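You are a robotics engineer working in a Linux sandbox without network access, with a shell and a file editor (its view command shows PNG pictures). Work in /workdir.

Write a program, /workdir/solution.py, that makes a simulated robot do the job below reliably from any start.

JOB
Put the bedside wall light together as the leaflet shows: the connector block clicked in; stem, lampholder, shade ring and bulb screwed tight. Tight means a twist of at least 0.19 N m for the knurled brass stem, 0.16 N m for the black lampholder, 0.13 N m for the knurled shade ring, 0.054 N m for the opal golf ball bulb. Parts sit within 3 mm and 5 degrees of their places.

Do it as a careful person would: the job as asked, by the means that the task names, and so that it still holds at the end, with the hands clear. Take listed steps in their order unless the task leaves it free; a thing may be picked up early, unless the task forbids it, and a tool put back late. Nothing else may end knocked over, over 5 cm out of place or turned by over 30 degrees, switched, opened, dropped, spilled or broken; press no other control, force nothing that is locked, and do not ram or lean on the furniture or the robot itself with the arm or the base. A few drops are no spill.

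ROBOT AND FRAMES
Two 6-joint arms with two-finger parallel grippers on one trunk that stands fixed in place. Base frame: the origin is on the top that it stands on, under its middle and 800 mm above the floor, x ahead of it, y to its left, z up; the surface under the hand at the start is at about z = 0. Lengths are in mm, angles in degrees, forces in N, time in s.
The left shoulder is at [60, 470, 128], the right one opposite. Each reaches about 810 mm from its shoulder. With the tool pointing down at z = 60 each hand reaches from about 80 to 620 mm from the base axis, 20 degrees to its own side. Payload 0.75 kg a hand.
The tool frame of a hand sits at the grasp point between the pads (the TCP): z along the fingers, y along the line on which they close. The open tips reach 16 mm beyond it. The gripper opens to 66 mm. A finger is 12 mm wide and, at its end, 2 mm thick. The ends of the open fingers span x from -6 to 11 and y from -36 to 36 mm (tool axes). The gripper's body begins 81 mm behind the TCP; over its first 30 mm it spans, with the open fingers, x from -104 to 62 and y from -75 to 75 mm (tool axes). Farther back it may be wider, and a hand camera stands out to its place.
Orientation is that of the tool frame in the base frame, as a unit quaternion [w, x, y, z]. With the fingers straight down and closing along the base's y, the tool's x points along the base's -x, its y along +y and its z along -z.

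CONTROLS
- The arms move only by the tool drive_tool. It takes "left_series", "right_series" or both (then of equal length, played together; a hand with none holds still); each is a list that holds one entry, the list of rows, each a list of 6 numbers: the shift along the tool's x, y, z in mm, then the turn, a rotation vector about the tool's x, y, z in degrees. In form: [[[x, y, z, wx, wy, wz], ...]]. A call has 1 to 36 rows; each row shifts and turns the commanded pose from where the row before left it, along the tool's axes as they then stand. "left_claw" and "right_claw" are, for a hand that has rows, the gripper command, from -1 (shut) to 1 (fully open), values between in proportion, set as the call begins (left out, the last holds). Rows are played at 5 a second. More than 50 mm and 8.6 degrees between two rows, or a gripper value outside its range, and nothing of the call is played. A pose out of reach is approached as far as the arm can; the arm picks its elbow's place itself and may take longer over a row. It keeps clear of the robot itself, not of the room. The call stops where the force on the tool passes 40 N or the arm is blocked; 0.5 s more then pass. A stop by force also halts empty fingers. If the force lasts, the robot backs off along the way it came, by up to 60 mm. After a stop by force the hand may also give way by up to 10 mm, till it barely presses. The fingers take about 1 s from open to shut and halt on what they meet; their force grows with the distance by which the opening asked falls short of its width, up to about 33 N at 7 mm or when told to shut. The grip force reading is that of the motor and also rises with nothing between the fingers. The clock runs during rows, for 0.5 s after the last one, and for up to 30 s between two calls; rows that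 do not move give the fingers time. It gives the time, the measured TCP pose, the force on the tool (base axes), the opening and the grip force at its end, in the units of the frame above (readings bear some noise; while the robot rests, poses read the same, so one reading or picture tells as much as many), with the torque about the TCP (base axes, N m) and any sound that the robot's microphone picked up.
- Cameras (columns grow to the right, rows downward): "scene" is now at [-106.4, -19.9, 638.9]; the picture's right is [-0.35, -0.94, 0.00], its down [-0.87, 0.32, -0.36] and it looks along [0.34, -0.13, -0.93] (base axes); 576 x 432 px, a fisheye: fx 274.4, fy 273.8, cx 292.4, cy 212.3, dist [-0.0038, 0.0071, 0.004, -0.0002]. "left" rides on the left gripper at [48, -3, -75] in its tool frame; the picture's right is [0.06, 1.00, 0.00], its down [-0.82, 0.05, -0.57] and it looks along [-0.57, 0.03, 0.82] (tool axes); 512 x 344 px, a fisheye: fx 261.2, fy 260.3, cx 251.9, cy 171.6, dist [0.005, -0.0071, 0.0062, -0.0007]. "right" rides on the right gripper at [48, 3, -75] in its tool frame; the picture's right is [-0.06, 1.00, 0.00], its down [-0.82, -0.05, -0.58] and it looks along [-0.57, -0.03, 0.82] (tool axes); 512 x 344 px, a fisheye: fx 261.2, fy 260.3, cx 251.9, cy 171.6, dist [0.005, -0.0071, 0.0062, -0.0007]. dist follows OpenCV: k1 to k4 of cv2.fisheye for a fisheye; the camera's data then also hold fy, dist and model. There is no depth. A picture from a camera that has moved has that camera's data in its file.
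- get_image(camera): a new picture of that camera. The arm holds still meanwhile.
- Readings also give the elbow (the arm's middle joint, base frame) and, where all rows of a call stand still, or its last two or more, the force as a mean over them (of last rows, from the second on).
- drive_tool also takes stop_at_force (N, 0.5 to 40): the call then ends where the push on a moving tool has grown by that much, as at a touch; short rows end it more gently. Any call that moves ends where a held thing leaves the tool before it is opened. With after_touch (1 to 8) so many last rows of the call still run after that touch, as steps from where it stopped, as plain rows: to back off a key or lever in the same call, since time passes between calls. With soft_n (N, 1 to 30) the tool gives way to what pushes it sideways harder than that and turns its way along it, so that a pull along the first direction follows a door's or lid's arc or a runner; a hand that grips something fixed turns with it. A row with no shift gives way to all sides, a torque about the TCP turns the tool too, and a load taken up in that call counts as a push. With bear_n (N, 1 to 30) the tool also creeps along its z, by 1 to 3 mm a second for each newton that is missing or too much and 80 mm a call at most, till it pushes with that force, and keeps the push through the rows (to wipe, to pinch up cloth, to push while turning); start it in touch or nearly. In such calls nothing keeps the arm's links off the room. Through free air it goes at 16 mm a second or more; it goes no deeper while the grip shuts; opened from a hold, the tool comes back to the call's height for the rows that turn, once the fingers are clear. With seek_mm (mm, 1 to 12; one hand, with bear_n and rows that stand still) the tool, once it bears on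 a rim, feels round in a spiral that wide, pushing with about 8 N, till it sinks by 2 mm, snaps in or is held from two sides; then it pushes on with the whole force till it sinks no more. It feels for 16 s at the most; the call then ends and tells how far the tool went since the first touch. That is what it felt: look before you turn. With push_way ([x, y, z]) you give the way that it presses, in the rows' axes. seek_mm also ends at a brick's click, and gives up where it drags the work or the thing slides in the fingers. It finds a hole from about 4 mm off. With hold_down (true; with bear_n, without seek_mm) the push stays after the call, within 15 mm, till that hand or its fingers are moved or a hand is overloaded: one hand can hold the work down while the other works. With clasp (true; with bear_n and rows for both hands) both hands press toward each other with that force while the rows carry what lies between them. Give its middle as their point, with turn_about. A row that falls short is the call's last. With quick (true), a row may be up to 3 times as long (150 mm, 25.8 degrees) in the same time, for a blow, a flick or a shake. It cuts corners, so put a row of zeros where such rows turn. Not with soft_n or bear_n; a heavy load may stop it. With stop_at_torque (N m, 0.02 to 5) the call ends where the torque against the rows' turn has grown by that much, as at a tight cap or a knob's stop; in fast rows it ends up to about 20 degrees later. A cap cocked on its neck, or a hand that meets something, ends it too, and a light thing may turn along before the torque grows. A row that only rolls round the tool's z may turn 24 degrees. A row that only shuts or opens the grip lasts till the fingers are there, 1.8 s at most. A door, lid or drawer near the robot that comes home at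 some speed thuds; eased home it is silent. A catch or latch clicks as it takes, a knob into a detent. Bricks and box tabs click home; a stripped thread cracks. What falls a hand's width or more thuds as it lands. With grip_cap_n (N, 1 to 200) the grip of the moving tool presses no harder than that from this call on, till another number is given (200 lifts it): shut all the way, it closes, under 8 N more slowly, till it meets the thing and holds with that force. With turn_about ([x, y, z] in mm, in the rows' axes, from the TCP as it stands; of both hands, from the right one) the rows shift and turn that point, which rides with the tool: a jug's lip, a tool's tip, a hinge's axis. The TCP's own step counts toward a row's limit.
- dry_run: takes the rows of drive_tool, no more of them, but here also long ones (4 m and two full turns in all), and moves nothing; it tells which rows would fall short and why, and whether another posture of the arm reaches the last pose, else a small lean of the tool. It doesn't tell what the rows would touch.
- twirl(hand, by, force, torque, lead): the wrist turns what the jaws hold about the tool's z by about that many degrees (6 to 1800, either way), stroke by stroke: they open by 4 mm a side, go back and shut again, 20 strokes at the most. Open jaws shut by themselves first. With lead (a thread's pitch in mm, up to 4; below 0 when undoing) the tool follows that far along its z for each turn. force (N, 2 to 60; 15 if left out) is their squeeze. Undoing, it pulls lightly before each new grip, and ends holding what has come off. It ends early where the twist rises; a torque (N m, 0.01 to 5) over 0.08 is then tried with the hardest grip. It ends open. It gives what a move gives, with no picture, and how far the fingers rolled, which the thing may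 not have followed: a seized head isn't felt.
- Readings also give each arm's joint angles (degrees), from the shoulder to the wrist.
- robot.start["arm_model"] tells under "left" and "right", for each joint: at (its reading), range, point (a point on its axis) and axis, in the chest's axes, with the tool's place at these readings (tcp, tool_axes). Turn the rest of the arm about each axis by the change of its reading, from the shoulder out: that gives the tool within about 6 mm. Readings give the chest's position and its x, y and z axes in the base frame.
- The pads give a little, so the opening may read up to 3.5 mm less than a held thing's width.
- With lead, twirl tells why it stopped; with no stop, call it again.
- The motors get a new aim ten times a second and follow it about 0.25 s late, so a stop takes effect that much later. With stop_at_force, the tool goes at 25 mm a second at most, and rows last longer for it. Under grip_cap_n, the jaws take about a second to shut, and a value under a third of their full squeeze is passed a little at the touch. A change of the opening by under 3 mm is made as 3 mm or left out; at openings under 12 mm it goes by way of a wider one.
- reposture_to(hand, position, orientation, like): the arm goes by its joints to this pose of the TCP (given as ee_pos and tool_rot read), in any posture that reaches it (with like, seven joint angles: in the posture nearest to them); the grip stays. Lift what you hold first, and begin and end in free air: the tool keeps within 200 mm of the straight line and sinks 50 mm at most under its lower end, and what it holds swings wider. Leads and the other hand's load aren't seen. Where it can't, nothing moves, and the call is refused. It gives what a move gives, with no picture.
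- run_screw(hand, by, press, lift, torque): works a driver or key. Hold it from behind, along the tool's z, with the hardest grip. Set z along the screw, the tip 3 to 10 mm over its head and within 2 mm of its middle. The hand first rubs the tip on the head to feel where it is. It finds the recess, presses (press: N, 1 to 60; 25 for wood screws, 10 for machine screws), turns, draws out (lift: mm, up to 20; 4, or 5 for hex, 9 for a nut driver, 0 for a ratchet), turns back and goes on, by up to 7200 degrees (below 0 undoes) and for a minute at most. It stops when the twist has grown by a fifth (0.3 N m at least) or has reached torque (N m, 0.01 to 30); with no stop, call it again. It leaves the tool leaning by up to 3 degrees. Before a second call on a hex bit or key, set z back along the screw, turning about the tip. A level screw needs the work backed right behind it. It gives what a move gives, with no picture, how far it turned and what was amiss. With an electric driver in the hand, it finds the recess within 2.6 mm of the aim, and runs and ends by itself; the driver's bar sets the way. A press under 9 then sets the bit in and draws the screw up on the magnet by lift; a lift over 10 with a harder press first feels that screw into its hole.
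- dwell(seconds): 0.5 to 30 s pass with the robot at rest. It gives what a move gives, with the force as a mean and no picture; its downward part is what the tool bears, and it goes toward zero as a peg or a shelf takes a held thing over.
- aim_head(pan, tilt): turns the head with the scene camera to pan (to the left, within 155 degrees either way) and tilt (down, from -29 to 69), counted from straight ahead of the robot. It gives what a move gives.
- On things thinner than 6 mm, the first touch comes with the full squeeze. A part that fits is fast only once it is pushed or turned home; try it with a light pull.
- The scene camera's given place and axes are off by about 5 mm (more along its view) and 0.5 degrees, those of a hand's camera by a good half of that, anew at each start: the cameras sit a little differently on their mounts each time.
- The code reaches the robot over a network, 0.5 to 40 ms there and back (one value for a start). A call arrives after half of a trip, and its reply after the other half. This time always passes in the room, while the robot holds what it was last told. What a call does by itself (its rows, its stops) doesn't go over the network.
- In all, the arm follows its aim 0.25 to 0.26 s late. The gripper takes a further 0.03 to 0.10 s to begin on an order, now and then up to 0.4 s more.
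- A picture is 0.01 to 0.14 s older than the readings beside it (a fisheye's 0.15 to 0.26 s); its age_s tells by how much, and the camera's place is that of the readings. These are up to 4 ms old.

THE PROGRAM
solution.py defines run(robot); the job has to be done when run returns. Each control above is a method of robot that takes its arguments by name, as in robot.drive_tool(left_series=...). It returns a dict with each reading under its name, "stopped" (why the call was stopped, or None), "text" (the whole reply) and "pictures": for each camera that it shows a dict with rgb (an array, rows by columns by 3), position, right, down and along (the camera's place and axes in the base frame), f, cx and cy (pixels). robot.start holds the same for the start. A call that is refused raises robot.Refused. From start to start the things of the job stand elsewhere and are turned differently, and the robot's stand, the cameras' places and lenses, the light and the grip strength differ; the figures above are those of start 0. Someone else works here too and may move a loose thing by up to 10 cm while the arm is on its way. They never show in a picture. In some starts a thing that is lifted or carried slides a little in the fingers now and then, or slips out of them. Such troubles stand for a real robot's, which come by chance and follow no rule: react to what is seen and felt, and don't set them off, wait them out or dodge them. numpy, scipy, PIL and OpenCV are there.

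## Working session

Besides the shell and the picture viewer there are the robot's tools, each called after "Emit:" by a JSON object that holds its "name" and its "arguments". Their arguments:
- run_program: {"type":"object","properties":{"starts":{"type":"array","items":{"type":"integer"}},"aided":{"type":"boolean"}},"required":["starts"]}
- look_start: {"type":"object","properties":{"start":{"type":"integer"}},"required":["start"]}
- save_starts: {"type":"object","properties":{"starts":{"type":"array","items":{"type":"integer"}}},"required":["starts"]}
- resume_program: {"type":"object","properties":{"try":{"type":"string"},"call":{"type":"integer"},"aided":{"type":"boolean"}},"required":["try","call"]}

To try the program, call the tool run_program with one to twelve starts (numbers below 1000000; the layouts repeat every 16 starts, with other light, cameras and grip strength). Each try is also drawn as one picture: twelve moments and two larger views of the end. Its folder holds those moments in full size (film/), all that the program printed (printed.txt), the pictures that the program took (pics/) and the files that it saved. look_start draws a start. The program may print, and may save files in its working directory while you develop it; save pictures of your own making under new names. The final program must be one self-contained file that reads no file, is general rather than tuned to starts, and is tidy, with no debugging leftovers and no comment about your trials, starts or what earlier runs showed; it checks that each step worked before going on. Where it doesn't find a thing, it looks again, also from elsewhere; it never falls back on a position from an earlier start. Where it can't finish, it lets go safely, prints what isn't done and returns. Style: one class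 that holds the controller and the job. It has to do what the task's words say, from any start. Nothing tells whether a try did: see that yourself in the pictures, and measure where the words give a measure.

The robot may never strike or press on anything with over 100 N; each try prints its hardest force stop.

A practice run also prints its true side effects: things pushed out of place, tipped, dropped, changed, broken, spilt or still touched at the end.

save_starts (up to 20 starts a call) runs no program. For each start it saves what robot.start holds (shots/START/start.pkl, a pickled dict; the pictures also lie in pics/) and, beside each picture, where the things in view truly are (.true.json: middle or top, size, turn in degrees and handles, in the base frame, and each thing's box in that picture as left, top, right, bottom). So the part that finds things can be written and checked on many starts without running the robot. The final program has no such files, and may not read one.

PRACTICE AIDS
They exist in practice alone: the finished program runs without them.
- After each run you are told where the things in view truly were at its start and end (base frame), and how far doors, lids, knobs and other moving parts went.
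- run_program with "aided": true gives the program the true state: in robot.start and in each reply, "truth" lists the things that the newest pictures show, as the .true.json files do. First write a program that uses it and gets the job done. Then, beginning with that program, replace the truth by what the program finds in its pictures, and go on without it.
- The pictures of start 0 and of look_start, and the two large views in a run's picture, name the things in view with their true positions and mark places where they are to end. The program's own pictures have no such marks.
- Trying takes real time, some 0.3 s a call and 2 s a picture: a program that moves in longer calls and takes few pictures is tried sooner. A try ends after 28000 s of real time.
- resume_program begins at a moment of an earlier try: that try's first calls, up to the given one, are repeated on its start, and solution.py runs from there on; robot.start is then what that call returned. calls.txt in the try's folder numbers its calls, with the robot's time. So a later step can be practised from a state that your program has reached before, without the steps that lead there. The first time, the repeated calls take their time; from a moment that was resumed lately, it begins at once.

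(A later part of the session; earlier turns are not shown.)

```bash
cd /workdir; cat src/a_geom.py src/b_vision.py src/c_arm.py
```

```text
from itertools import islice, product
from types import SimpleNamespace as Record

import cv2
import numpy as np
from scipy.spatial.distance import cdist
from scipy.spatial.transform import Rotation

# ---------------------------------------------------------------- geometry

UP = np.array([0., 0., 1.])


def altered(record, **changes):
    return Record(**{**vars(record), **changes})


def rot(vector):
    """Rotation matrix of a rotation vector in degrees."""
    return cv2.Rodrigues(np.radians(np.asarray(vector, float)))[0]


def rot_vector(matrix):
    return Rotation.from_matrix(matrix).as_rotvec(degrees=True)


def unit(v):
    v = np.asarray(v, float)
    return v / (np.linalg.norm(v, axis=-1, keepdims=True) + 1e-12)


def pose(p=(0, 0, 0), R=np.eye(3)):
    T = np.eye(4)
    T[:3, :3], T[:3, 3] = R, p
    return T


def shift(x=0., y=0., z=0.):
    return pose((x, y, z))


def turn(x=0., y=0., z=0.):
    return pose(R=rot((x, y, z)))


def twist(v):
    """Pose of a six-vector: a shift and a rotation vector."""
    return pose(v[:3], rot(v[3:6]))


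def untwist(T):
    return np.r_[T[:3, 3], rot_vector(T[:3, :3])]


def inv(T):
    return pose(-T[:3, :3].T @ T[:3, 3], T[:3, :3].T)


def apply(T, points):
    return np.asarray(points, float) @ T[:3, :3].T + T[:3, 3]


def nearest_rotation(M):
    u, _, v = np.linalg.svd(M)
    return u @ v


def wrap(angle, period=360.):
    return (angle + period / 2) % period - period / 2


def heading(v):
    return np.degrees(np.arctan2(v[1], v[0]))


def angle_between(a, b):
    return np.degrees(np.arccos(np.clip(unit(a) @ unit(b), -1, 1)))


def swing(a, b):
    """The least rotation that takes direction a to direction b."""
    axis = np.cross(a, b)
    if np.linalg.norm(axis) < 1e-9:
        axis = np.cross(a, (0.6, 0.8, 0.))
    return rot(unit(axis) * angle_between(a, b))


# ------------------------------------------------------------------ solids

# How an edge shows: weights of the fall, from inside to outside, of the
# brightness, the redness and the yellowness, and of any step in brightness.
OAK = (0., 1.6, .6, 0.)
STEEL = (0., -1.6, -.6, 0.)
BRASS = (0., 0., 1., .25)
BLACK = (-1., 2., 0., 0.)
METAL = (0., 0., 0., 1.5)
HOLE = (0., 0., -1., .25)
WHITE = (1., 0., 0., 0.)
DARK = (-1., 0., 0., 0.)
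OPAL = (.4, 0., 0., 1.6)
ORANGE = (0., 1., .4, 0.)
LEVER = (1., -1., 0., 0.)
MAT = (-.4, -2., -1., 0.)
CREASE = (0., 0., 0., 1.)
NONE = (0., 0., 0., 0.)


def edge_rows(points, tangents, outward, look):
    """A row for each point of an edge: its place, tangent, outward direction and look."""
    rows = np.empty((len(points), 13))
    rows[:, :3], rows[:, 3:6], rows[:, 6:9], rows[:, 9:] = points, tangents, outward, look
    return rows


def move_edges(T, edges):
    R = T[:3, :3].T
    return np.hstack([edges[:, :3] @ R + T[:3, 3], edges[:, 3:6] @ R, edges[:, 6:9] @ R, edges[:, 9:]])


def box(low, high, look=NONE, crease=NONE, step=4., fillet=0.):
    """A box between two corners, its edges rounded by the fillet."""
    low, high = np.array(low, float), np.array(high, float)
    middle, half = (low + high) / 2, (high - low) / 2

    def distance(p):
        over = np.abs(p - middle) - half + fillet
        return np.linalg.norm(np.maximum(over, 0), axis=-1) + np.minimum(over.max(-1), 0) - fillet

    def contains(p):
        return np.all(np.abs(p - middle) < half - .15 - .35 * fillet, -1)

    def edges(eye):
        rows, axes, ends = [np.zeros((0, 13))], np.eye(3), {-1: low + fillet, 1: high - fillet}
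        for (i, j, k), a, b in product(((0, 1, 2), (1, 2, 0), (2, 0, 1)), (-1, 1), (-1, 1)):
            faces = int(a * (eye[j] - ends[a][j]) > 0) + int(b * (eye[k] - ends[b][k]) > 0)
            shows = (NONE, look, crease)[faces]
            if any(shows):
                run = np.linspace(ends[-1][i], ends[1][i], int(2 * (half[i] - fillet) / step + .01) + 2)
                foot, out = ends[a][j] * axes[j] + ends[b][k] * axes[k], a * axes[j] + b * axes[k]
                side = unit((eye - foot)[k] * axes[j] - (eye - foot)[j] * axes[k])
                foot = foot + fillet * (side * np.sign(side @ out) if faces == 1 else unit(out))
                rows.append(edge_rows(run[1:-1, None] * axes[i] + foot, axes[i], out, shows))
        return np.vstack(rows)

    def skin(spacing):
        grid = np.stack(np.meshgrid(*(np.linspace(a, b, int((b - a) / spacing) + 2) for a, b in zip(low, high))), -1)
        return grid[np.any((grid == low) | (grid == high), -1)]

    return Record(middle=middle, radius=np.linalg.norm(half), distance=distance, contains=contains, edges=edges, skin=skin)


def lathed(outline, look=NONE, crease=NONE, step=3., rims=None):
    """A body turned about z from an outline of (radius, z), anticlockwise.

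    rims may give a corner of the outline its own looks, as an outer edge and as a crease;
    a crease's outside is the side that comes first in the outline.
    """
    outline = np.array(outline, float)
    sides = np.roll(outline, -1, 0) - outline
    normals = unit(sides)[:, ::-1] * (1, -1)
    low, (width, top) = outline[:, 1].min(), outline.max(0)
    grid = np.zeros((int(10 * (top - low)) + 11, int(10 * width) + 6), np.uint8)
    cv2.fillPoly(grid, [np.rint(10 * (outline - (0, low - .5))).astype(np.int32)], 1)
    grid = cv2.erode(grid, np.ones((5, 5), np.uint8)) > 0

    def distance(p):
        flat = np.stack([np.hypot(p[..., 0], p[..., 1]), p[..., 2]], -1)[..., None, :] - outline
        run = np.clip(np.sum(flat * sides, -1) / np.sum(sides ** 2, -1), 0, 1)
        return np.linalg.norm(flat - run[..., None] * sides, axis=-1).min(-1) * np.where(contains(p), -1, 1)

    def contains(p):
        row = np.clip(10 * (p[..., 2] - low + .5), 0, grid.shape[0] - 1).astype(int)
        column = np.minimum(10 * np.hypot(p[..., 0], p[..., 1]), grid.shape[1] - 1).astype(int)
        return grid[row, column]

    def edges(eye):
        rows = []
        away, bearing = np.hypot(eye[0], eye[1]) + 1e-6, np.arctan2(eye[1], eye[0])
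        for i, (r, z) in enumerate(outline):
            n0, n1, side = normals[i - 1], normals[i], sides[i]
            if r > 0:
                a = np.linspace(0, 2 * np.pi, max(12, int(2 * np.pi * r / step)), endpoint=False)
                out = np.c_[np.cos(a), np.sin(a), 0 * a]
                faces = sum((n[0] * (out @ eye - r) + n[1] * (eye[2] - z) > 0).astype(int) for n in (n0, n1))
                convex = n0[0] * n1[1] - n0[1] * n1[0] > 0
                n = np.where(faces[:, None] == 2, (n0 + n1)[::-1] * (1, -1), n0 + n1)
                looks = (rims or {}).get(i, (look if convex else NONE, crease if n0 @ n1 < .8 else NONE))
                rows.append(edge_rows(r * out + z * UP, out[:, [1, 0, 2]] * (-1, 1, 0), n[:, :1] * out + n[:, 1:] * UP,
                                      np.array((NONE,) + looks)[faces]))
            cosine = (r - n1[1] / n1[0] * (eye[2] - z)) / away if n1[0] > .1 else 2
            for way in (-1, 1) if abs(cosine) < 1 else ():
                a = bearing + way * np.arccos(cosine)
                frame = np.array([[np.cos(a), np.sin(a), 0], UP])
                run = np.linspace(0, 1, int(np.linalg.norm(side) / step + .01) + 2)[1:-1, None]
                rows.append(edge_rows((outline[i] + run * side) @ frame, unit(side) @ frame, n1 @ frame, look))
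        rows = np.vstack(rows)
        rows = rows[np.any(rows[:, 9:], 1)]
        beside = rows[:, :3] + .8 * unit(rows[:, 6:9])
        behind = beside[:, None] + unit(beside - eye)[:, None] * np.arange(1, 45, 1.5)[:, None]
        return rows[~(np.all(rows[:, 9:] == look, 1) & contains(behind).any(1))]

    def skin(spacing):
        return np.array([(r * np.cos(a), r * np.sin(a), z) for corner, side in zip(outline, sides)
                         for r, z in np.linspace(corner, corner + side, int(np.linalg.norm(side) / spacing) + 1, False)
                         for a in np.linspace(0, 2 * np.pi, 4 * int(1.6 * r / spacing) + 4, False)])

    return Record(middle=np.array([0, 0, (low + top) / 2]), radius=np.hypot(width, (top - low) / 2),
                  distance=distance, contains=contains, edges=edges, skin=skin)


def in_sight(points, bodies):
    """Which points the camera sees past the bodies, each given as (solids, pose in the camera's frame)."""
    seen = np.ones(len(points), bool)
    rays, far = unit(points), np.linalg.norm(points, axis=1)
    spread = np.linspace(0, 1, 70) ** 1.5
    for solids, T in bodies:
        for solid in solids:
            middle = apply(T, solid.middle)
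            closest = rays @ middle
            half = np.sqrt(np.clip(solid.radius ** 2 - middle @ middle + closest ** 2, 0, None))
            near, end = np.maximum(closest - half, 0), np.minimum(closest + half, far - .5)
            test = np.flatnonzero(seen & (end > near))
            if len(test):
                depth = end[test, None] - spread * (end - near)[test, None]
                seen[test] = ~solid.contains(apply(inv(T), rays[test, None] * depth[..., None])).any(1)
    return seen


# ---------------------------------------------------------------- pictures

def develop(data):
    """A fisheye picture with its lens, split into brightness, redness and yellowness."""
    axes = np.array([data['right'], data['down'], data['along']], float).T
    rgb = cv2.GaussianBlur(data['rgb'].astype(np.float32), (0, 0), .6)
    r, g, b = cv2.split(np.log(cv2.GaussianBlur(rgb, (0, 0), .5) + 10))
    return Record(focal=np.array([data['f'], data['fy']]), centre=np.array([data['cx'], data['cy']]),
                  dist=np.array(data['dist']), given=pose(data['position'], nearest_rotation(axes)),
                  rgb=rgb, tones=np.dstack([(r + g + b) / 3, r - g, g - b]),
                  size=np.array(r.shape[::-1]), hidden=np.zeros(r.shape, np.uint8))


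def stretch(picture, angle):
    a, k = angle * angle, picture.dist
    return 1 + a * (k[0] + a * (k[1] + a * (k[2] + a * k[3])))


def project(picture, points):
    """Pixels of points that are given in the camera's frame."""
    radius = np.hypot(points[..., 0], points[..., 1]) + 1e-9
    angle = np.minimum(np.arctan2(radius, points[..., 2]), 1.6)
    scale = angle * stretch(picture, angle) / radius
    return points[..., :2] * scale[..., None] * picture.focal + picture.centre


def rays_of(picture, pixels):
    m = (np.asarray(pixels, float) - picture.centre) / picture.focal
    angle = radius = np.hypot(m[..., 0], m[..., 1]) + 1e-9
    for _ in range(5):
        angle = radius / stretch(picture, angle)
    return np.concatenate([m * (np.sin(angle) / radius)[..., None], np.cos(angle)[..., None]], -1)


def sample(image, pixels):
    grid = pixels.reshape(len(pixels), -1, 2).astype(np.float32)
    values = cv2.remap(image, grid, None, cv2.INTER_LINEAR, borderMode=cv2.BORDER_REPLICATE)
    return values.reshape(pixels.shape[:-1] + image.shape[2:])


def shown(picture, pixels):
    """Which pixels lie in the picture and are not hidden by the robot."""
    inside = np.all((pixels > 3) & (pixels < picture.size - 4), -1)
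    inside &= np.linalg.norm((pixels - picture.centre) / picture.focal, axis=-1) < 1.03
    at = np.clip(np.rint(pixels).astype(int), 0, picture.size - 1)
    return inside & (picture.hidden[at[..., 1], at[..., 0]] == 0)


def marks(picture, edges):
    """Pixels and outward normals of edges that are given in the camera's frame."""
    at = project(picture, edges[:, :3])
    normal = unit(project(picture, edges[:, :3] + .1 * edges[:, 3:6]) - at)[:, ::-1] * (1, -1)
    outward = project(picture, edges[:, :3] + .1 * edges[:, 6:9]) - at
    return at, normal * np.where(np.sum(normal * outward, 1) < 0, -1, 1)[:, None]


def profiles(image, at, normal, steps):
    along = normal[:, ::-1] * (1, -1)
    line = at[:, None] + steps[None, :, None] * normal[:, None]
    return sum(sample(image, line + side * along[:, None]) for side in (-1.3, 0, 1.3)) / 3


def response(fall, look):
    return np.sum(fall * look[..., :3], -1) + np.abs(fall[..., 0]) * look[..., 3]


def find_edges(picture, at, normal, look, reach):
    """How far along each normal its edge lies, and how clearly it shows."""
    steps = np.arange(-reach - 1.5, reach + 1.75, .5)
    tones = profiles(picture.tones, at, normal, steps)
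    strength = response(tones[:, :-4] - tones[:, 4:], look[:, None])
    steps, before, here, after = steps[3:-3], strength[:, :-2], strength[:, 1:-1], strength[:, 2:]
    peaks = np.where((here >= before) & (here > after), here, 0)
    best = np.argmax(np.sqrt(np.clip(peaks, 0, .5)) * np.exp(-.5 * (steps / reach) ** 2), 1)
    pick = np.arange(len(at)), best
    bend = np.minimum(before[pick] - 2 * here[pick] + after[pick], -1e-6)
    offset = steps[best] + np.clip(.25 * (before[pick] - after[pick]) / bend, -.5, .5)
    steps = np.arange(-2.5, 2.75, .5)
    colours = profiles(picture.rgb, at + offset[:, None] * normal, normal, steps)
    slope = np.sum(np.diff(colours, axis=1) * unit(colours[:, -1] - colours[:, 0])[:, None], -1)
    slope = np.clip(slope, 0, None) ** 2 + 1e-6
    offset += np.clip(slope @ (steps[1:] - .25) / slope.sum(1), -1, 1)
    return offset, np.clip((peaks[pick] - .03) / .12, 0, 1)


def visible_edges(picture, solids, T, others=()):
    """The edges of a body that show in the picture, in the body's frame; T is its pose in the camera's."""
    edges = np.vstack([solid.edges(inv(T)[:3, 3]) for solid in solids])
    edges = edges[shown(picture, project(picture, apply(T, edges[:, :3])))]
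    return edges[in_sight(apply(T, edges[:, :3]), [(solids, T)] + list(others))]


def fit_edges(sights, spread, reaches=(8, 5, 3, 2, 2), x=None):
    """Fits bodies to the edges in pictures.

    A sight is (picture, solids, place, others): place(x) is the pose of the solids in the
    camera's frame and others are the bodies that may hide them.  The unknowns x are
    expected near zero, within spread.  Support counts the points that lie on an edge.
    """
    spread = np.asarray(spread, float)
    x = np.zeros(len(spread)) if x is None else np.array(x, float)
    for reach in reaches:
        slopes, offsets, weights = [np.zeros((0, len(x)))], [np.zeros(0)], [np.zeros(0)]
        for picture, solids, place, others in sights:
            T = place(x)
            edges = visible_edges(picture, solids, T, others)
            if len(edges):
                at, normal = marks(picture, move_edges(T, edges))
                offset, clear = find_edges(picture, at, normal, edges[:, 9:], reach)
                nudged = np.array([apply(place(x + d), edges[:, :3]) for d in .01 * np.eye(len(x))])
                slopes.append(100 * np.sum((project(picture, nudged) - at) * normal, -1).T)
                offsets.append(offset)
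                weights.append(clear)
        A, b, clear = np.vstack(slopes), np.concatenate(offsets), np.concatenate(weights)
        step = np.zeros(len(x))
        for width in reach * np.array([1., .7, .5, .4, .4, .4]):
            w = clear / (1 + ((b - A @ step) / width) ** 2) ** 2
            evidence = A.T @ (A * w[:, None])
            step = np.linalg.solve(evidence + np.diag(spread ** -2.), A.T @ (w * b) - x / spread ** 2)
        x = x + step
    support = np.sum(clear * np.exp(-.5 * ((b - A @ step) / .8) ** 2))
    return Record(x=x, evidence=evidence, support=support, count=len(b), share=support / max(len(b), 1),
                  merit=support - .3 * len(b))


def edge_scores(picture, edges, poses, blur=1.5):
    """How well a body's edges lie on the picture's at each of several poses close to each other."""
    normal = marks(picture, move_edges(poses[len(poses) // 2], edges))[1]
    at = project(picture, np.einsum('kij,nj->kni', poses[:, :3, :3], edges[:, :3]) + poses[:, None, :3, 3])
    tones = cv2.GaussianBlur(picture.tones, (0, 0), blur)
    fall = sample(tones, at - 1.5 * blur * normal) - sample(tones, at + 1.5 * blur * normal)
    return np.mean(np.tanh(response(fall, edges[:, 9:]) / .3) * shown(picture, at), 1)


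# -------------------------------------------------------------------- arms

JOINTS = [0, 1, 3, 4, 5, 6]

# What the readings of an arm leave out: its joints' offsets, its camera's place on the
# hand, its base's place at the bench, and the flex of its shoulder and elbow.
FAULTS = np.array([.5, .5, .8, 2.5, 2.5, 4., 3., 3., 3., .3, .3, .3, 8., 8., 3., .4, .4, 1., .5, .7])

# The joints' stiffness in N m per degree.
STIFFNESS = np.array([.7, 3.6, 3.6, .18, .55, .2])


def read_pose(reading, hand):
    w, x, y, z = reading[hand + '_tool_rot']
    return pose(reading[hand + '_ee_pos'], Rotation.from_quat([x, y, z, w]).as_matrix())


def make_arm(start, hand):
    """The measures of an arm: a waist, a shoulder, an elbow and a wrist of three joints."""
    model = start['arm_model'][hand]
    at, points = np.array(model['at'])[JOINTS], np.array(model['point'])[JOINTS]
    upper = points[2] - points[1]
    sense = np.sign(model['axis'][0][2])
    outward = rot((0, 0, sense * at[0]))[:, 0]
    tool = read_pose(start, hand)
    arm = Record(hand=hand, side=np.sign(points[1, 1]), sense=sense, limits=np.array(model['range'])[JOINTS],
                 shoulder=points[1] + start['chest position'], upper=np.linalg.norm(upper),
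                 crank=np.degrees(np.arctan2(upper @ outward, upper[2])) - at[1],
                 fore=np.linalg.norm(points[4] - points[2]), length=np.linalg.norm(model['tcp'] - points[4]),
                 mount=inv(tool) @ develop(start['pictures'][hand]).given, base=np.eye(4),
                 faults=0 * FAULTS, doubt=np.diag(FAULTS ** 2), prior=(0 * FAULTS, np.diag(FAULTS ** -2)),
                 command=np.array(start[hand + '_joint angles'])[JOINTS], sightings=[], sighted=False,
                 parked=False, held=None, grip=None, width=0.)
    arm.home = backward(arm, pose((0, 280 * arm.side, 235), rot((0, 0, -107 * arm.side)) @ DOWN))
    return arm


def forward(arm, q):
    """The tool's pose at these joint angles, and the places of the elbow and the wrist."""
    waist = rot((0, 0, arm.sense * q[0]))
    elbow = arm.shoulder + arm.upper * waist @ rot((0, q[1] + arm.crank, 0))[:, 2]
    fore = waist @ rot((0, q[1] + q[2], 0))
    wrist = elbow + arm.fore * fore[:, 2]
    R = fore @ rot((0, 0, arm.sense * q[3])) @ rot((0, q[4], 0)) @ rot((0, 0, arm.sense * q[5]))
    return pose(wrist + arm.length * R[:, 2], R), elbow, wrist


def backward(arm, T):
    """The joint angles for a pose of the tool, elbow up; the arm stretches toward what it can't reach."""
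    wrist = T[:3, 3] - arm.length * T[:3, 2] - arm.shoulder
    span = np.linalg.norm(wrist)
    bend = np.arccos(np.clip((span ** 2 - arm.upper ** 2 - arm.fore ** 2) / (2 * arm.upper * arm.fore), -1, 1))
    lean = np.arctan2(np.hypot(wrist[0], wrist[1]), wrist[2])
    lean -= np.arctan2(arm.fore * np.sin(bend), arm.upper + arm.fore * np.cos(bend))
    R = (rot((0, 0, heading(wrist))) @ rot((0, np.degrees(lean + bend), 0))).T @ T[:3, :3]
    return np.array([arm.sense * heading(wrist), np.degrees(lean) - arm.crank, np.degrees(bend) + arm.crank,
                     arm.sense * heading(R[:, 2]), np.degrees(np.arccos(np.clip(R[2, 2], -1, 1))),
                     arm.sense * heading((-R[2, 0], R[2, 1]))])


def slack(arm, q):
    """By how many degrees a posture keeps off the joints' limits and the arm's singular postures."""
    return min(np.min(q - arm.limits[:, 0]), np.min(arm.limits[:, 1] - q), q[2] - 24, q[4] - 14, 150 - q[2])


def joint_slopes(arm, q):
    T = inv(forward(arm, q)[0])
    return np.array([untwist(T @ forward(arm, q + d)[0]) for d in .01 * np.eye(6)]).T * 100


def read_joints(arm, reading):
    """The joint angles, from both of the rounded readings that tell them."""
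    q = np.array(reading[arm.hand + '_joint angles'])[JOINTS]
    weights = np.array([8, 8, 8, 15, 15, 15])
    A = np.vstack([joint_slopes(arm, q) * weights[:, None], 20 * np.eye(6)])
    miss = untwist(inv(forward(arm, q)[0]) @ read_pose(reading, arm.hand))
    return q + np.linalg.lstsq(A, np.r_[miss * weights, np.zeros(6)], rcond=None)[0]


def burden(arm, q):
    """The weight's torque on the shoulder and on the elbow, each about 1 with the arm well out."""
    upper, fore = np.sin(np.radians([q[1] + arm.crank, q[1] + q[2]]))
    return .75 * upper + .48 * fore, fore


def joint_faults(arm, q, faults):
    return faults[:6] + np.r_[0, faults[18:] * (np.array(burden(arm, q)) - .9), 0, 0, 0]


def true_base(arm, faults):
    return twist(faults[12:18]) @ arm.base


def true_tool(arm, q, faults=None):
    """Where the tool truly is, in the bench's frame, when the motors read q."""
    faults = arm.faults if faults is None else faults
    return true_base(arm, faults) @ forward(arm, q + joint_faults(arm, q, faults))[0]


def true_mount(arm, faults=None):
    return arm.mount @ twist((arm.faults if faults is None else faults)[6:12])


def motor_angles(arm, T):
    """What the motors read when the tool truly is at T in the bench's frame."""
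    q = backward(arm, inv(true_base(arm, arm.faults)) @ T)
    return q - joint_faults(arm, q, arm.faults)


def camera_slopes(arm, q):
    """The hand camera's pose, and how it changes with each of the arm's faults."""
    poses = [true_tool(arm, q, f) @ true_mount(arm, f)
             for f in arm.faults + np.vstack([0 * FAULTS, .01 * np.eye(len(FAULTS))])]
    change = inv(poses[0]) @ np.array(poses[1:])
    return poses[0], 100 * np.vstack([change[:, :3, 3].T, np.degrees(change[:, [2, 0, 1], [1, 2, 0]]).T])


def calibrate(arm):
    """Fits the arm's faults to what its pictures have shown of the lamp."""
    for _ in range(2):
        normal, pull = arm.prior[1], arm.prior[1] @ arm.prior[0]
        for sighting in arm.sightings:
            camera, slopes = camera_slopes(arm, sighting.q)
            normal = normal + slopes.T @ sighting.weight @ slopes
            pull = pull + slopes.T @ sighting.weight @ (untwist(inv(camera) @ sighting.camera) + slopes @ arm.faults)
        arm.doubt = np.linalg.inv(normal)
        arm.faults = arm.doubt @ pull


def loosen(arm, by):
    """Allows for the lamp having been pushed by some millimetres since the arm last saw it."""
    play = np.zeros(len(FAULTS))
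    play[[12, 13, 17]] = by, by, .4 * by
    arm.doubt = arm.doubt + np.diag(play ** 2)
    arm.prior, arm.sightings, arm.sighted = (arm.faults, np.linalg.inv(arm.doubt)), [], False


def blurred(weight, scatter):
    """The weight of a measurement that has this scatter besides."""
    return np.linalg.solve(np.eye(6) + weight * np.square(scatter), weight)


def lag(arm, q, ways):
    """By how much each joint trails its command when it has last turned these ways."""
    shoulder, elbow = burden(arm, q)
    sag = np.array([0, 1.2 * shoulder, .25 * elbow, 0, 0, 0])
    friction = np.array([.18, .45 + .6 * abs(shoulder), .35, .15, .15, .2])
    return sag - friction * ways


def play_of(arm, q, command):
    """How hard each joint is pulled against its friction, from -1 to 1."""
    rest = lag(arm, q, 0)
    return np.clip((q - command - rest) / (lag(arm, q, 1) - rest), -1, 1)


def paced(arm, path, speed, ease=True):
    """Joint angles for each row along a path; at speed 1 a row is 30 mm or 5.4 degrees long."""
    fine = [path[0]]
    for a, b in zip(path, path[1:]):
        fine += list(np.linspace(a, b, int(np.abs(b - a).max() / 2) + 2)[1:])
    tools = [forward(arm, q)[0] for q in fine]
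    steps = np.array([untwist(inv(a) @ b) for a, b in zip(tools, tools[1:])])
    lengths = np.max([np.linalg.norm(steps[:, :3], axis=1) / 30, np.linalg.norm(steps[:, 3:], axis=1) / 5.4,
                      np.abs(np.diff(fine, axis=0)).max(1) / 7], axis=0)
    run = np.r_[0, np.cumsum(lengths / speed + 1e-9)]
    rows = np.ones(int(run[-1]) + 1)
    if ease and run[-1] > .3:
        rows = np.r_[.4, np.ones(int(run[-1])), .5, .2]
    at = np.cumsum(rows) / rows.sum() * run[-1]
    return list(np.array([np.interp(at, run, column) for column in np.transpose(fine)]).T)


def line(arm, a, b):
    """Joint angles along the straight way between two true poses of the tool."""
    change = untwist(inv(a) @ b)
    count = int(max(np.linalg.norm(change[:3]) / 12, np.linalg.norm(change[3:]) / 5)) + 1
    return [motor_angles(arm, a @ twist(change * (i + 1) / count)) for i in range(count)]
```

```bash
cd /workdir; cat src/d_shapes.py src/e_room.py src/f_sight.py
```

```text
# ------------------------------------------------------------------- bench

# The bench's frame has its origin on the table under the middle of the pattress.
MAT_TOP, PLATE_TOP, NIPPLE_TOP, COVER_TOP = 12., 32.1, 67.5, 56.
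BOARD = box((-140, -360, 0), (140, 360, MAT_TOP), MAT, step=10)
PATTRESS = box((-45.3, -80.35, MAT_TOP), (45.3, 80.35, 30.5), OAK, fillet=3.5)
PLATE = box((-23.65, -54.95, 31.6), (23.65, 54.95, PLATE_TOP), STEEL, step=3)
NIPPLE = lathed([(0, 32), (4.3, 32), (4.3, 51), (4.75, 51.5), (4.75, NIPPLE_TOP), (0, NIPPLE_TOP)], BRASS, step=2)
BENCH = [BOARD, PATTRESS, PLATE, NIPPLE]

# What stands out of the shade: the lampholder's barrel, and later that with the ring on it.
CROWN = [(13.6, 148), (12.6, 149), (0, 149)]
BARREL = lathed([(0, 122), (13.6, 122)] + CROWN, DARK, step=1.5, rims={1: (NONE, NONE)})
COLLAR = lathed([(0, 123.3), (21.65, 123.3), (21.65, 135.1), (13.6, 135.1)] + CROWN, DARK, step=1.5)
CLIPS = (20.5, 47.9)
DOWN = np.diag([-1., 1., -1.])

# The corner blocks round the pattress, and the wooden stand for the bulb.
FIXTURES = [box((x, y, MAT_TOP), (x + 37, y + 37, 23)) for x in (-56, 19) for y in (-91, 54)]
FIXTURES.append(box((37, -343, MAT_TOP), (63, -317, 28), fillet=5))


# ------------------------------------------------------------------- parts

# A colour has the look of its outline, and limits: sums that it keeps positive, with weights
# for the brightness, the redness and the yellowness beyond the mat's, and a constant.
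BRASSY = Record(look=BRASS, limits=[(0, -9, 10, -1.2), (0, 15, 0, -.6)])
INKY = Record(look=BLACK, limits=[(-5, 0, 0, -2), (0, 0, -10, 2), (0, 16, 0, .8)])
MILKY = Record(look=WHITE, limits=[(8, -22, 0, -.7), (6, 0, 0, -.6), (0, 40, 0, -1)])
RUDDY = Record(look=ORANGE, limits=[(4, 16, -4.8, -4.1)])


def pinches(width, heights, tilts, spin=0., point=(2, 0, 10), cost=0.):
    """Holds across a part's middle: from above at tilt 0, else tilted about the line of the jaws.

    The point of the tool's frame comes to lie on the part's axis at each of the heights.
    """
    return [Record(tool=shift(z=height) @ turn(z=spin) @ turn(y=tilt) @ pose(R=DOWN) @ inv(pose(point)),
                   width=width, tilt=abs(tilt), slant=0, cost=cost + abs(tilt) / 15 + rank + (tilt < 0))
            for rank, height in enumerate(heights) for tilt in sorted({t * way for t in tilts for way in (-1, 1)})]


def endwise(length):
    """Holds on the two ends of a round part."""
    return [Record(tool=shift(z=length / 2) @ turn(x=side) @ shift(-2, 0, -10), width=length, tilt=90, slant=0, cost=10)
            for side in (-90, 90)]


def make_part(name, colour, solids, seat, entry, holds, rests, odd=(), thread=None, spare=(), spins=24, squeeze=200,
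              bite=3, watched=0, ball=0, landmarks=()):
    """A part's own frame has its origin in the middle of its foot, and z upward when it is fitted.

    entry is how far above its seat it first meets the lamp; it has gone in once it sinks by its
    bite. Its holds serve to fit it, and the spare ones only to move it about. It mostly lies in
    its rests, seldom in the odd ones. Where it shows badly to the hand that holds it, it is
    watched at this angle from the vertical. Where most of it is a ball, ball is the height of
    that ball's middle. Its landmarks show where the lamp is once it has been fitted.
    """
    skin = np.vstack([solid.skin(max(1.1, solids[0].radius / 32)) for solid in solids])
    coarse = np.vstack([solid.skin(11) for solid in solids])
    middle = UP * skin[:, 2].max() / 2
    return Record(name=name, colour=colour, solids=solids, seat=seat, entry=entry, holds=holds, rests=rests,
                  odd=list(odd), thread=thread, spare=list(spare), squeeze=squeeze, bite=bite, watched=watched, ball=ball,
                  landmarks=BENCH[1:] + list(landmarks), round=spins > 2,
                  spins=[turn(z=360 * i / spins) for i in range(spins)], skin=skin, middle=middle,
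                  radius=np.linalg.norm(skin - middle, axis=1).max(), balls=np.c_[coarse, np.zeros(len(coarse))],
                  pose=None, leads=[], secured=False, fitted=False)


def make_thread(pitch, tight, width, height, squeeze, depth=10):
    """A thread, the twists at which it is snug and tight, and the light hold along its axis that turns it."""
    return Record(pitch=pitch, snug=min(.05, .55 * tight), tight=tight, squeeze=squeeze,
                  hold=pinches(width, [height], [0], point=(0, 0, depth))[0])


def make_parts():
    """The parts in the leaflet's order."""
    level, steep, over = (0, 15, 30, 45, 60), (15, 30, 40, 50, 60, 70), (90, 105, 120, 135, 150)
    arc = np.radians(np.arange(-15, 90, 15))
    globe = [(0, 19), (7.2, 19), (11, 24), (13.6, 30), (15.9, 36), (19.2, 42),
             *zip(22.6 * np.cos(arc), 54 + 22.6 * np.sin(arc)), (0, 76.6)]
    rim = [Record(tool=shift(61, 0, 20.5) @ turn(y=tilt) @ turn(z=side) @ pose(R=DOWN) @ shift(-3, 0, -14),
                  width=3, tilt=tilt, slant=.83, cost=(60 - tilt) / 2) for tilt in (58, 55, 52) for side in (-90, 90)]
    stem, holder = make_thread(1.5, .19, 24.5, 24, 14), make_thread(1.5, .16, 27, 36, 10)
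    ring, bulb = make_thread(2.2, .13, 43, 14, 7), make_thread(2.6, .054, 45, 54, 5, depth=4)
    levers = [box((x - 2.2, -7.1, 13.4), (x + 2.2, 7.1, 14.1), LEVER, step=2.5) for x in (-7, 0, 7)]
    return [
        make_part('connector block', RUDDY, [box((-12, -9, 0), (12, 9, 13.7), ORANGE, step=2)] + levers,
                  shift(0, np.mean(CLIPS), PLATE_TOP) @ turn(z=90), 5, pinches(18, (10.5, 12), level[:3]),
                  [(0, 0)], [(90, 0), (0, 90), (180, 0)], spins=2, bite=1.5,
                  spare=pinches(18, (10,), (45, 60)) + pinches(24, (11,), level, 90)
                  + pinches(18, (7,), (60,) + over, point=(2, 0, 13), cost=2)
                  + pinches(24, (7,), (60,) + over, 90, point=(2, 0, 13), cost=2)),
        make_part('brass cover', BRASSY,
                  [box((-59.8, -28, 0), (59.8, 28, 26), BRASS),
                   lathed([(0, 25), (5.2, 25), (5.2, 26), (0, 26)], step=2, rims={2: (HOLE, HOLE)})],
                  shift(z=COVER_TOP - 26) @ turn(z=90), 12.5, pinches(56, (16,), level), [(0, 0)], spins=2),
        make_part('stem', BRASSY,
                  [lathed([(0, 0), (12.1, 0), (12.1, 39.5), (4.15, 39.5), (4.15, 55), (0, 55)], BRASS, step=2,
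                          rims={2: (BRASS, CREASE), 4: (BRASS, CREASE)})],
                  shift(z=COVER_TOP), 11.5, [stem.hold], [(0, 0), (0, 90)], [], stem,
                  pinches(24.5, (24,), steep) + pinches(24.5, (20, 30, 10), over[:2], cost=2) + endwise(55), bite=2),
        make_part('cup', BRASSY,
                  [lathed([(5.8, .5), (21.7, .5), (21.7, 16), (18.9, 16), (18.9, 3), (5.8, 3)], BRASS, step=2,
                          rims={3: (CREASE, CREASE)})],
                  shift(z=96), 15, pinches(44, (10.5, 12.5), level), [(0, 0)], [(0, 180), (0, 90)],
                  spare=pinches(44, (6,), over) + endwise(16)),
        make_part('lampholder', INKY,
                  [lathed([(0, 0), (14.5, 0), (14.5, 17.8), (19.5, 17.8), (19.5, 21.1), (13.3, 21.1), (13.3, 49.2),
                           (12.5, 50), (0, 50)], BLACK, step=2)],
                  shift(z=99), 12, [holder.hold], [(0, 0), (0, 102)], [(0, 75), (0, 180)], holder,
                  pinches(27, (34, 38), steep) + pinches(39, (19.5,), (50, 60, 70) + over, cost=4) + endwise(50),
                  bite=2),
        make_part('shade', MILKY,
                  [lathed([(15.4, 0), (24, 0), (70, 21.8), (68.2, 22.1), (68.2, 24.2), (24, 1.7), (15.4, 1.7)],
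                          rims={3: (NONE, WHITE), 4: (WHITE, NONE), 6: (WHITE, DARK)})],
                  shift(z=120), 29, rim, [(0, 0)], bite=6, watched=35, landmarks=[BARREL]),
        make_part('shade ring', INKY,
                  [lathed([(14.4, 1), (21.6, 1), (21.6, 12.9), (14.4, 12.9)], BLACK, step=2, rims={3: (BLACK, CREASE)})],
                  shift(z=122.2), 27, [ring.hold], [(0, 0), (0, 30)], [(0, 90)], ring,
                  pinches(43, (10, 12), level) + endwise(13), landmarks=[COLLAR]),
        make_part('bulb', MILKY,
                  [lathed(globe, OPAL, step=2), lathed([(0, 0), (3.3, 0), (6.3, 3), (6.3, 19), (0, 19)], METAL, step=2)],
                  shift(z=132), 17, [bulb.hold] + pinches(45, (54,), (15, 30, 45, 55, 65, 75, 85), point=(2, 0, 5)),
                  [(0, 73), (0, 60), (0, 92)], [], bulb, pinches(45, (54,), over[:2], point=(2, 0, 5)), squeeze=15,
                  bite=6, watched=65, ball=54)]


def resting(part, rest, yaw, x, y, ground):
    """The part's pose when it lies in one of its rests with its middle over x, y."""
    T = shift(x, y) @ turn(z=yaw) @ turn(*rest) @ shift(*-part.middle)
    return shift(z=ground - np.min(part.skin @ T[2, :3]) - T[2, 3]) @ T


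def nudged(T, pivot, x):
    """The pose T, shifted and turned about a pivot along the outer frame's axes."""
    return pose(pivot + x[:3], rot(x[3:6])) @ shift(*-pivot) @ T


def squared(part, T):
    """The same pose of a round part, spun so that its y lies level."""
    return T @ turn(z=heading(-T[2, :2])) if part.round and abs(T[2, 2]) < .995 else T


def tilt_of(T):
    return angle_between(T[:3, 2], UP)


# -------------------------------------------------------------------- room

# Sections of a finger: z, its span in x, and its span in y beyond half the opening.
FINGER = np.array([[17, -1.5, 9, 0, 2], [-20, -16, 17, 3, 16], [-50, -27, 27, 5, 26], [-62, -29, 29, 6, 26],
                   [-72, -25, 25, 6, 26], [-80, -17, 17, 6, 26], [-95, -17, 17, 6, 26]])


def finger_points(opening, levels, across=3, through=2):
    """Points of both fingers in the tool's frame, by side and level."""
    sections = np.array([np.interp(-np.array(levels), -FINGER[:, 0], column) for column in FINGER.T]).T
    return np.array([[[(x, side * (opening / 2 + y), z) for x in np.linspace(x0, x1, across)
                       for y in np.linspace(y0, y1, through)] for z, x0, x1, y0, y1 in sections] for side in (-1, 1)])


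# Balls (x, y, z, radius) round the gripper's rail, its cameras and the wrist.
HAND = np.array([(x, y, z, 5) for x in (-24, 0, 24) for y in np.linspace(-70, 70, 9) for z in (-86, -106)]
                + [(48, 0, -84, 14), (-50, 0, -132, 15), (-92, 0, -120, 26), (-82, 0, -138, 26),
                   (0, 0, -125, 32), (0, 0, -165, 34), (0, 0, -200, 38)])


def hand_balls(opening):
    fingers = finger_points(opening, (16.5, 10, 3, -5, -14, -24, -36, -50, -62, -74)).reshape(-1, 3)
    return np.vstack([np.c_[fingers, np.zeros(len(fingers))], HAND])


def move_balls(T, balls):
    return np.c_[apply(T, balls[:, :3]), balls[:, 3]]


def arm_balls(arm, q, hand):
    """Balls round the whole arm, in the bench's frame; hand holds those that ride with the tool."""
    tool, elbow, wrist = forward(arm, q + joint_faults(arm, q, arm.faults))
    links = np.vstack([np.linspace(wrist, elbow, 7)[1:], np.linspace(elbow, arm.shoulder, 5)[1:]])
    return move_balls(true_base(arm, arm.faults), np.vstack([move_balls(tool, hand), np.c_[links, [38] * 10]]))


def gap(balls, bodies, enough=40.):
    """The least distance between balls and bodies, or enough where it is more."""
    for solids, T in bodies:
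        local = apply(inv(T), balls[:, :3])
        for solid in solids:
            near = np.linalg.norm(local - solid.middle, axis=1) - balls[:, 3] < solid.radius + enough
            if near.any():
                enough = min(enough, np.min(solid.distance(local[near]) - balls[near, 3]))
    return enough


def cluster(balls):
    """A solid that is made of balls."""
    middle = balls[:, :3].mean(0)
    return Record(middle=middle, radius=np.max(np.linalg.norm(balls[:, :3] - middle, axis=1) + balls[:, 3]),
                  distance=lambda p: np.min(cdist(p, balls[:, :3]) - balls[:, 3], 1))


# The space round the kit's board that the arms keep out of: the table, the tools beyond
# the board's far side and ends, and the leaflet that leans there.
KEEP_OUT = [([box((-900, -900, -60), (900, 900, 0)),
              box((148, -385, 0), (400, -255, 32)), box((180, -365, 0), (400, -275, 420)),
              box((150, 240, 0), (400, 700, 260)), box((20, 385, 170), (160, 455, 245)),
              box((-20, 480, 0), (160, 700, 110)), box((-120, -760, 0), (400, -570, 190))], np.eye(4)),
            ([box((0, -250, 0), (200, 250, 340))], shift(140) @ turn(y=36))]
MAST = [lathed([(0, 0), (50, 0), (50, 58), (42, 62), (42, 700), (0, 700)])]

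# How far a hand stays back before a grasp, how much wider than a part it opens, how high it
# lifts a part, and how far over the lamp it brings one.
BACK, GAPE, LIFT, HOVER = 45., 16., 30., 14.

# The offsets at which a part is tried in turn till it goes in.
PECKS = [(0, 0), (0, 0)] + [(r * np.cos(a), r * np.sin(a)) for r, count in ((1.2, 5), (2.4, 7))
                            for a in np.arange(count) * 4 * np.pi / count]

# A stroke of the wrist, in degrees.
STROKE = 330.

# The point of the tool about which a held part swings, and ways in which it may have slid.
PINCH = np.array([2., 0., 10.])
SLIDES = np.array([(x, 0, z, 0, turned, 0) for x, z, turned in ((0, 0, 0), (0, 5, 0), (0, 10, 0), (4, 0, 0), (-4, 0, 0),
                                                                (8, 2, 0), (-8, 2, 0), (0, 0, 10), (0, 0, -10))], float)

# How far a loose part may be from a first guess of its pose, in mm and degrees.
LOOSELY = (5, 5, 5, 7, 7, 10)


# ------------------------------------------------------------ hand cameras

SCATTER = np.array([.25, .25, .25, .07, .07, .07])


def hide_fingers(picture, mount, opening, border=7):
    points = finger_points(opening, np.arange(16, -90, -6.), 2, 4)
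    hidden = np.zeros_like(picture.hidden)
    for finger in np.rint(project(picture, apply(inv(mount), points))).astype(np.int32):
        for a, b in zip(finger, finger[1:]):
            cv2.fillConvexPoly(hidden, cv2.convexHull(np.vstack([a, b])), 1)
    picture.hidden |= cv2.dilate(hidden, cv2.getStructuringElement(cv2.MORPH_ELLIPSE, (2 * border + 1,) * 2))


def hide_balls(picture, balls):
    centres = apply(inv(picture.pose), balls[:, :3])
    radii = picture.focal[0] * (1.3 * balls[:, 3] + 12) / np.linalg.norm(centres, axis=1)
    for (u, v), radius in zip(project(picture, centres), radii):
        cv2.circle(picture.hidden, (int(u), int(v)), int(radius), 1, -1)


def sight_lamp(arm, picture, solids, others):
    """Tells where a hand's picture was taken from, and learns the arm's faults from it."""
    camera, slopes = camera_slopes(arm, picture.q)
    middle = apply(inv(camera), (0, 0, PLATE_TOP))
    lever = np.hstack([np.eye(3), np.radians(np.cross(np.eye(3), middle)).T]) @ slopes
    root = np.linalg.cholesky(4 * slopes @ arm.doubt @ slopes.T + np.diag(5.4 * SCATTER) ** 2)

    def unsure():
        return np.sqrt(np.linalg.eigvalsh(lever @ arm.doubt @ lever.T)[-1])

    def sight(x):
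        view = inv(camera @ twist(root @ x))
        return picture, solids, lambda x: inv(camera @ twist(root @ x)), [(body, view @ T) for body, T in others]

    picture.pose, starts, reaches = camera, [np.zeros(6)], (3, 2, 2)
    edges = visible_edges(picture, solids, inv(camera), sight(starts[0])[3])
    if len(edges) < 35 or np.linalg.norm(middle) > 330:
        return
    if unsure() * picture.focal[0] / np.linalg.norm(middle) > 1.8:
        trials, reaches = np.random.default_rng(0).normal(size=(2500, 6)) * .6, (6, 4, 3, 2, 2)
        trials[len(trials) // 2] = 0
        scores = edge_scores(picture, edges, np.array([inv(camera @ twist(root @ x)) for x in trials]), 2.5)
        starts = trials[np.argsort(-scores)[:3]]
    fit = max((fit_edges([sight(x)], np.ones(6), reaches, x) for x in starts), key=lambda f: f.support)
    if fit.share > .5 and fit.support > 25 and fit.x @ fit.x < 9:
        weight = np.linalg.inv(root).T @ fit.evidence @ np.linalg.inv(root)
        seen = camera @ twist(root @ fit.x)
        arm.sightings.append(Record(q=picture.q, camera=seen, weight=blurred(weight, SCATTER)))
        calibrate(arm)
        arm.sighted = arm.sighted or unsure() < .55
        camera = true_tool(arm, picture.q) @ true_mount(arm)
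        miss = np.linalg.solve(np.diag(SCATTER ** -2) + weight, weight @ untwist(inv(camera) @ seen))
        picture.pose = camera @ twist(miss)
```

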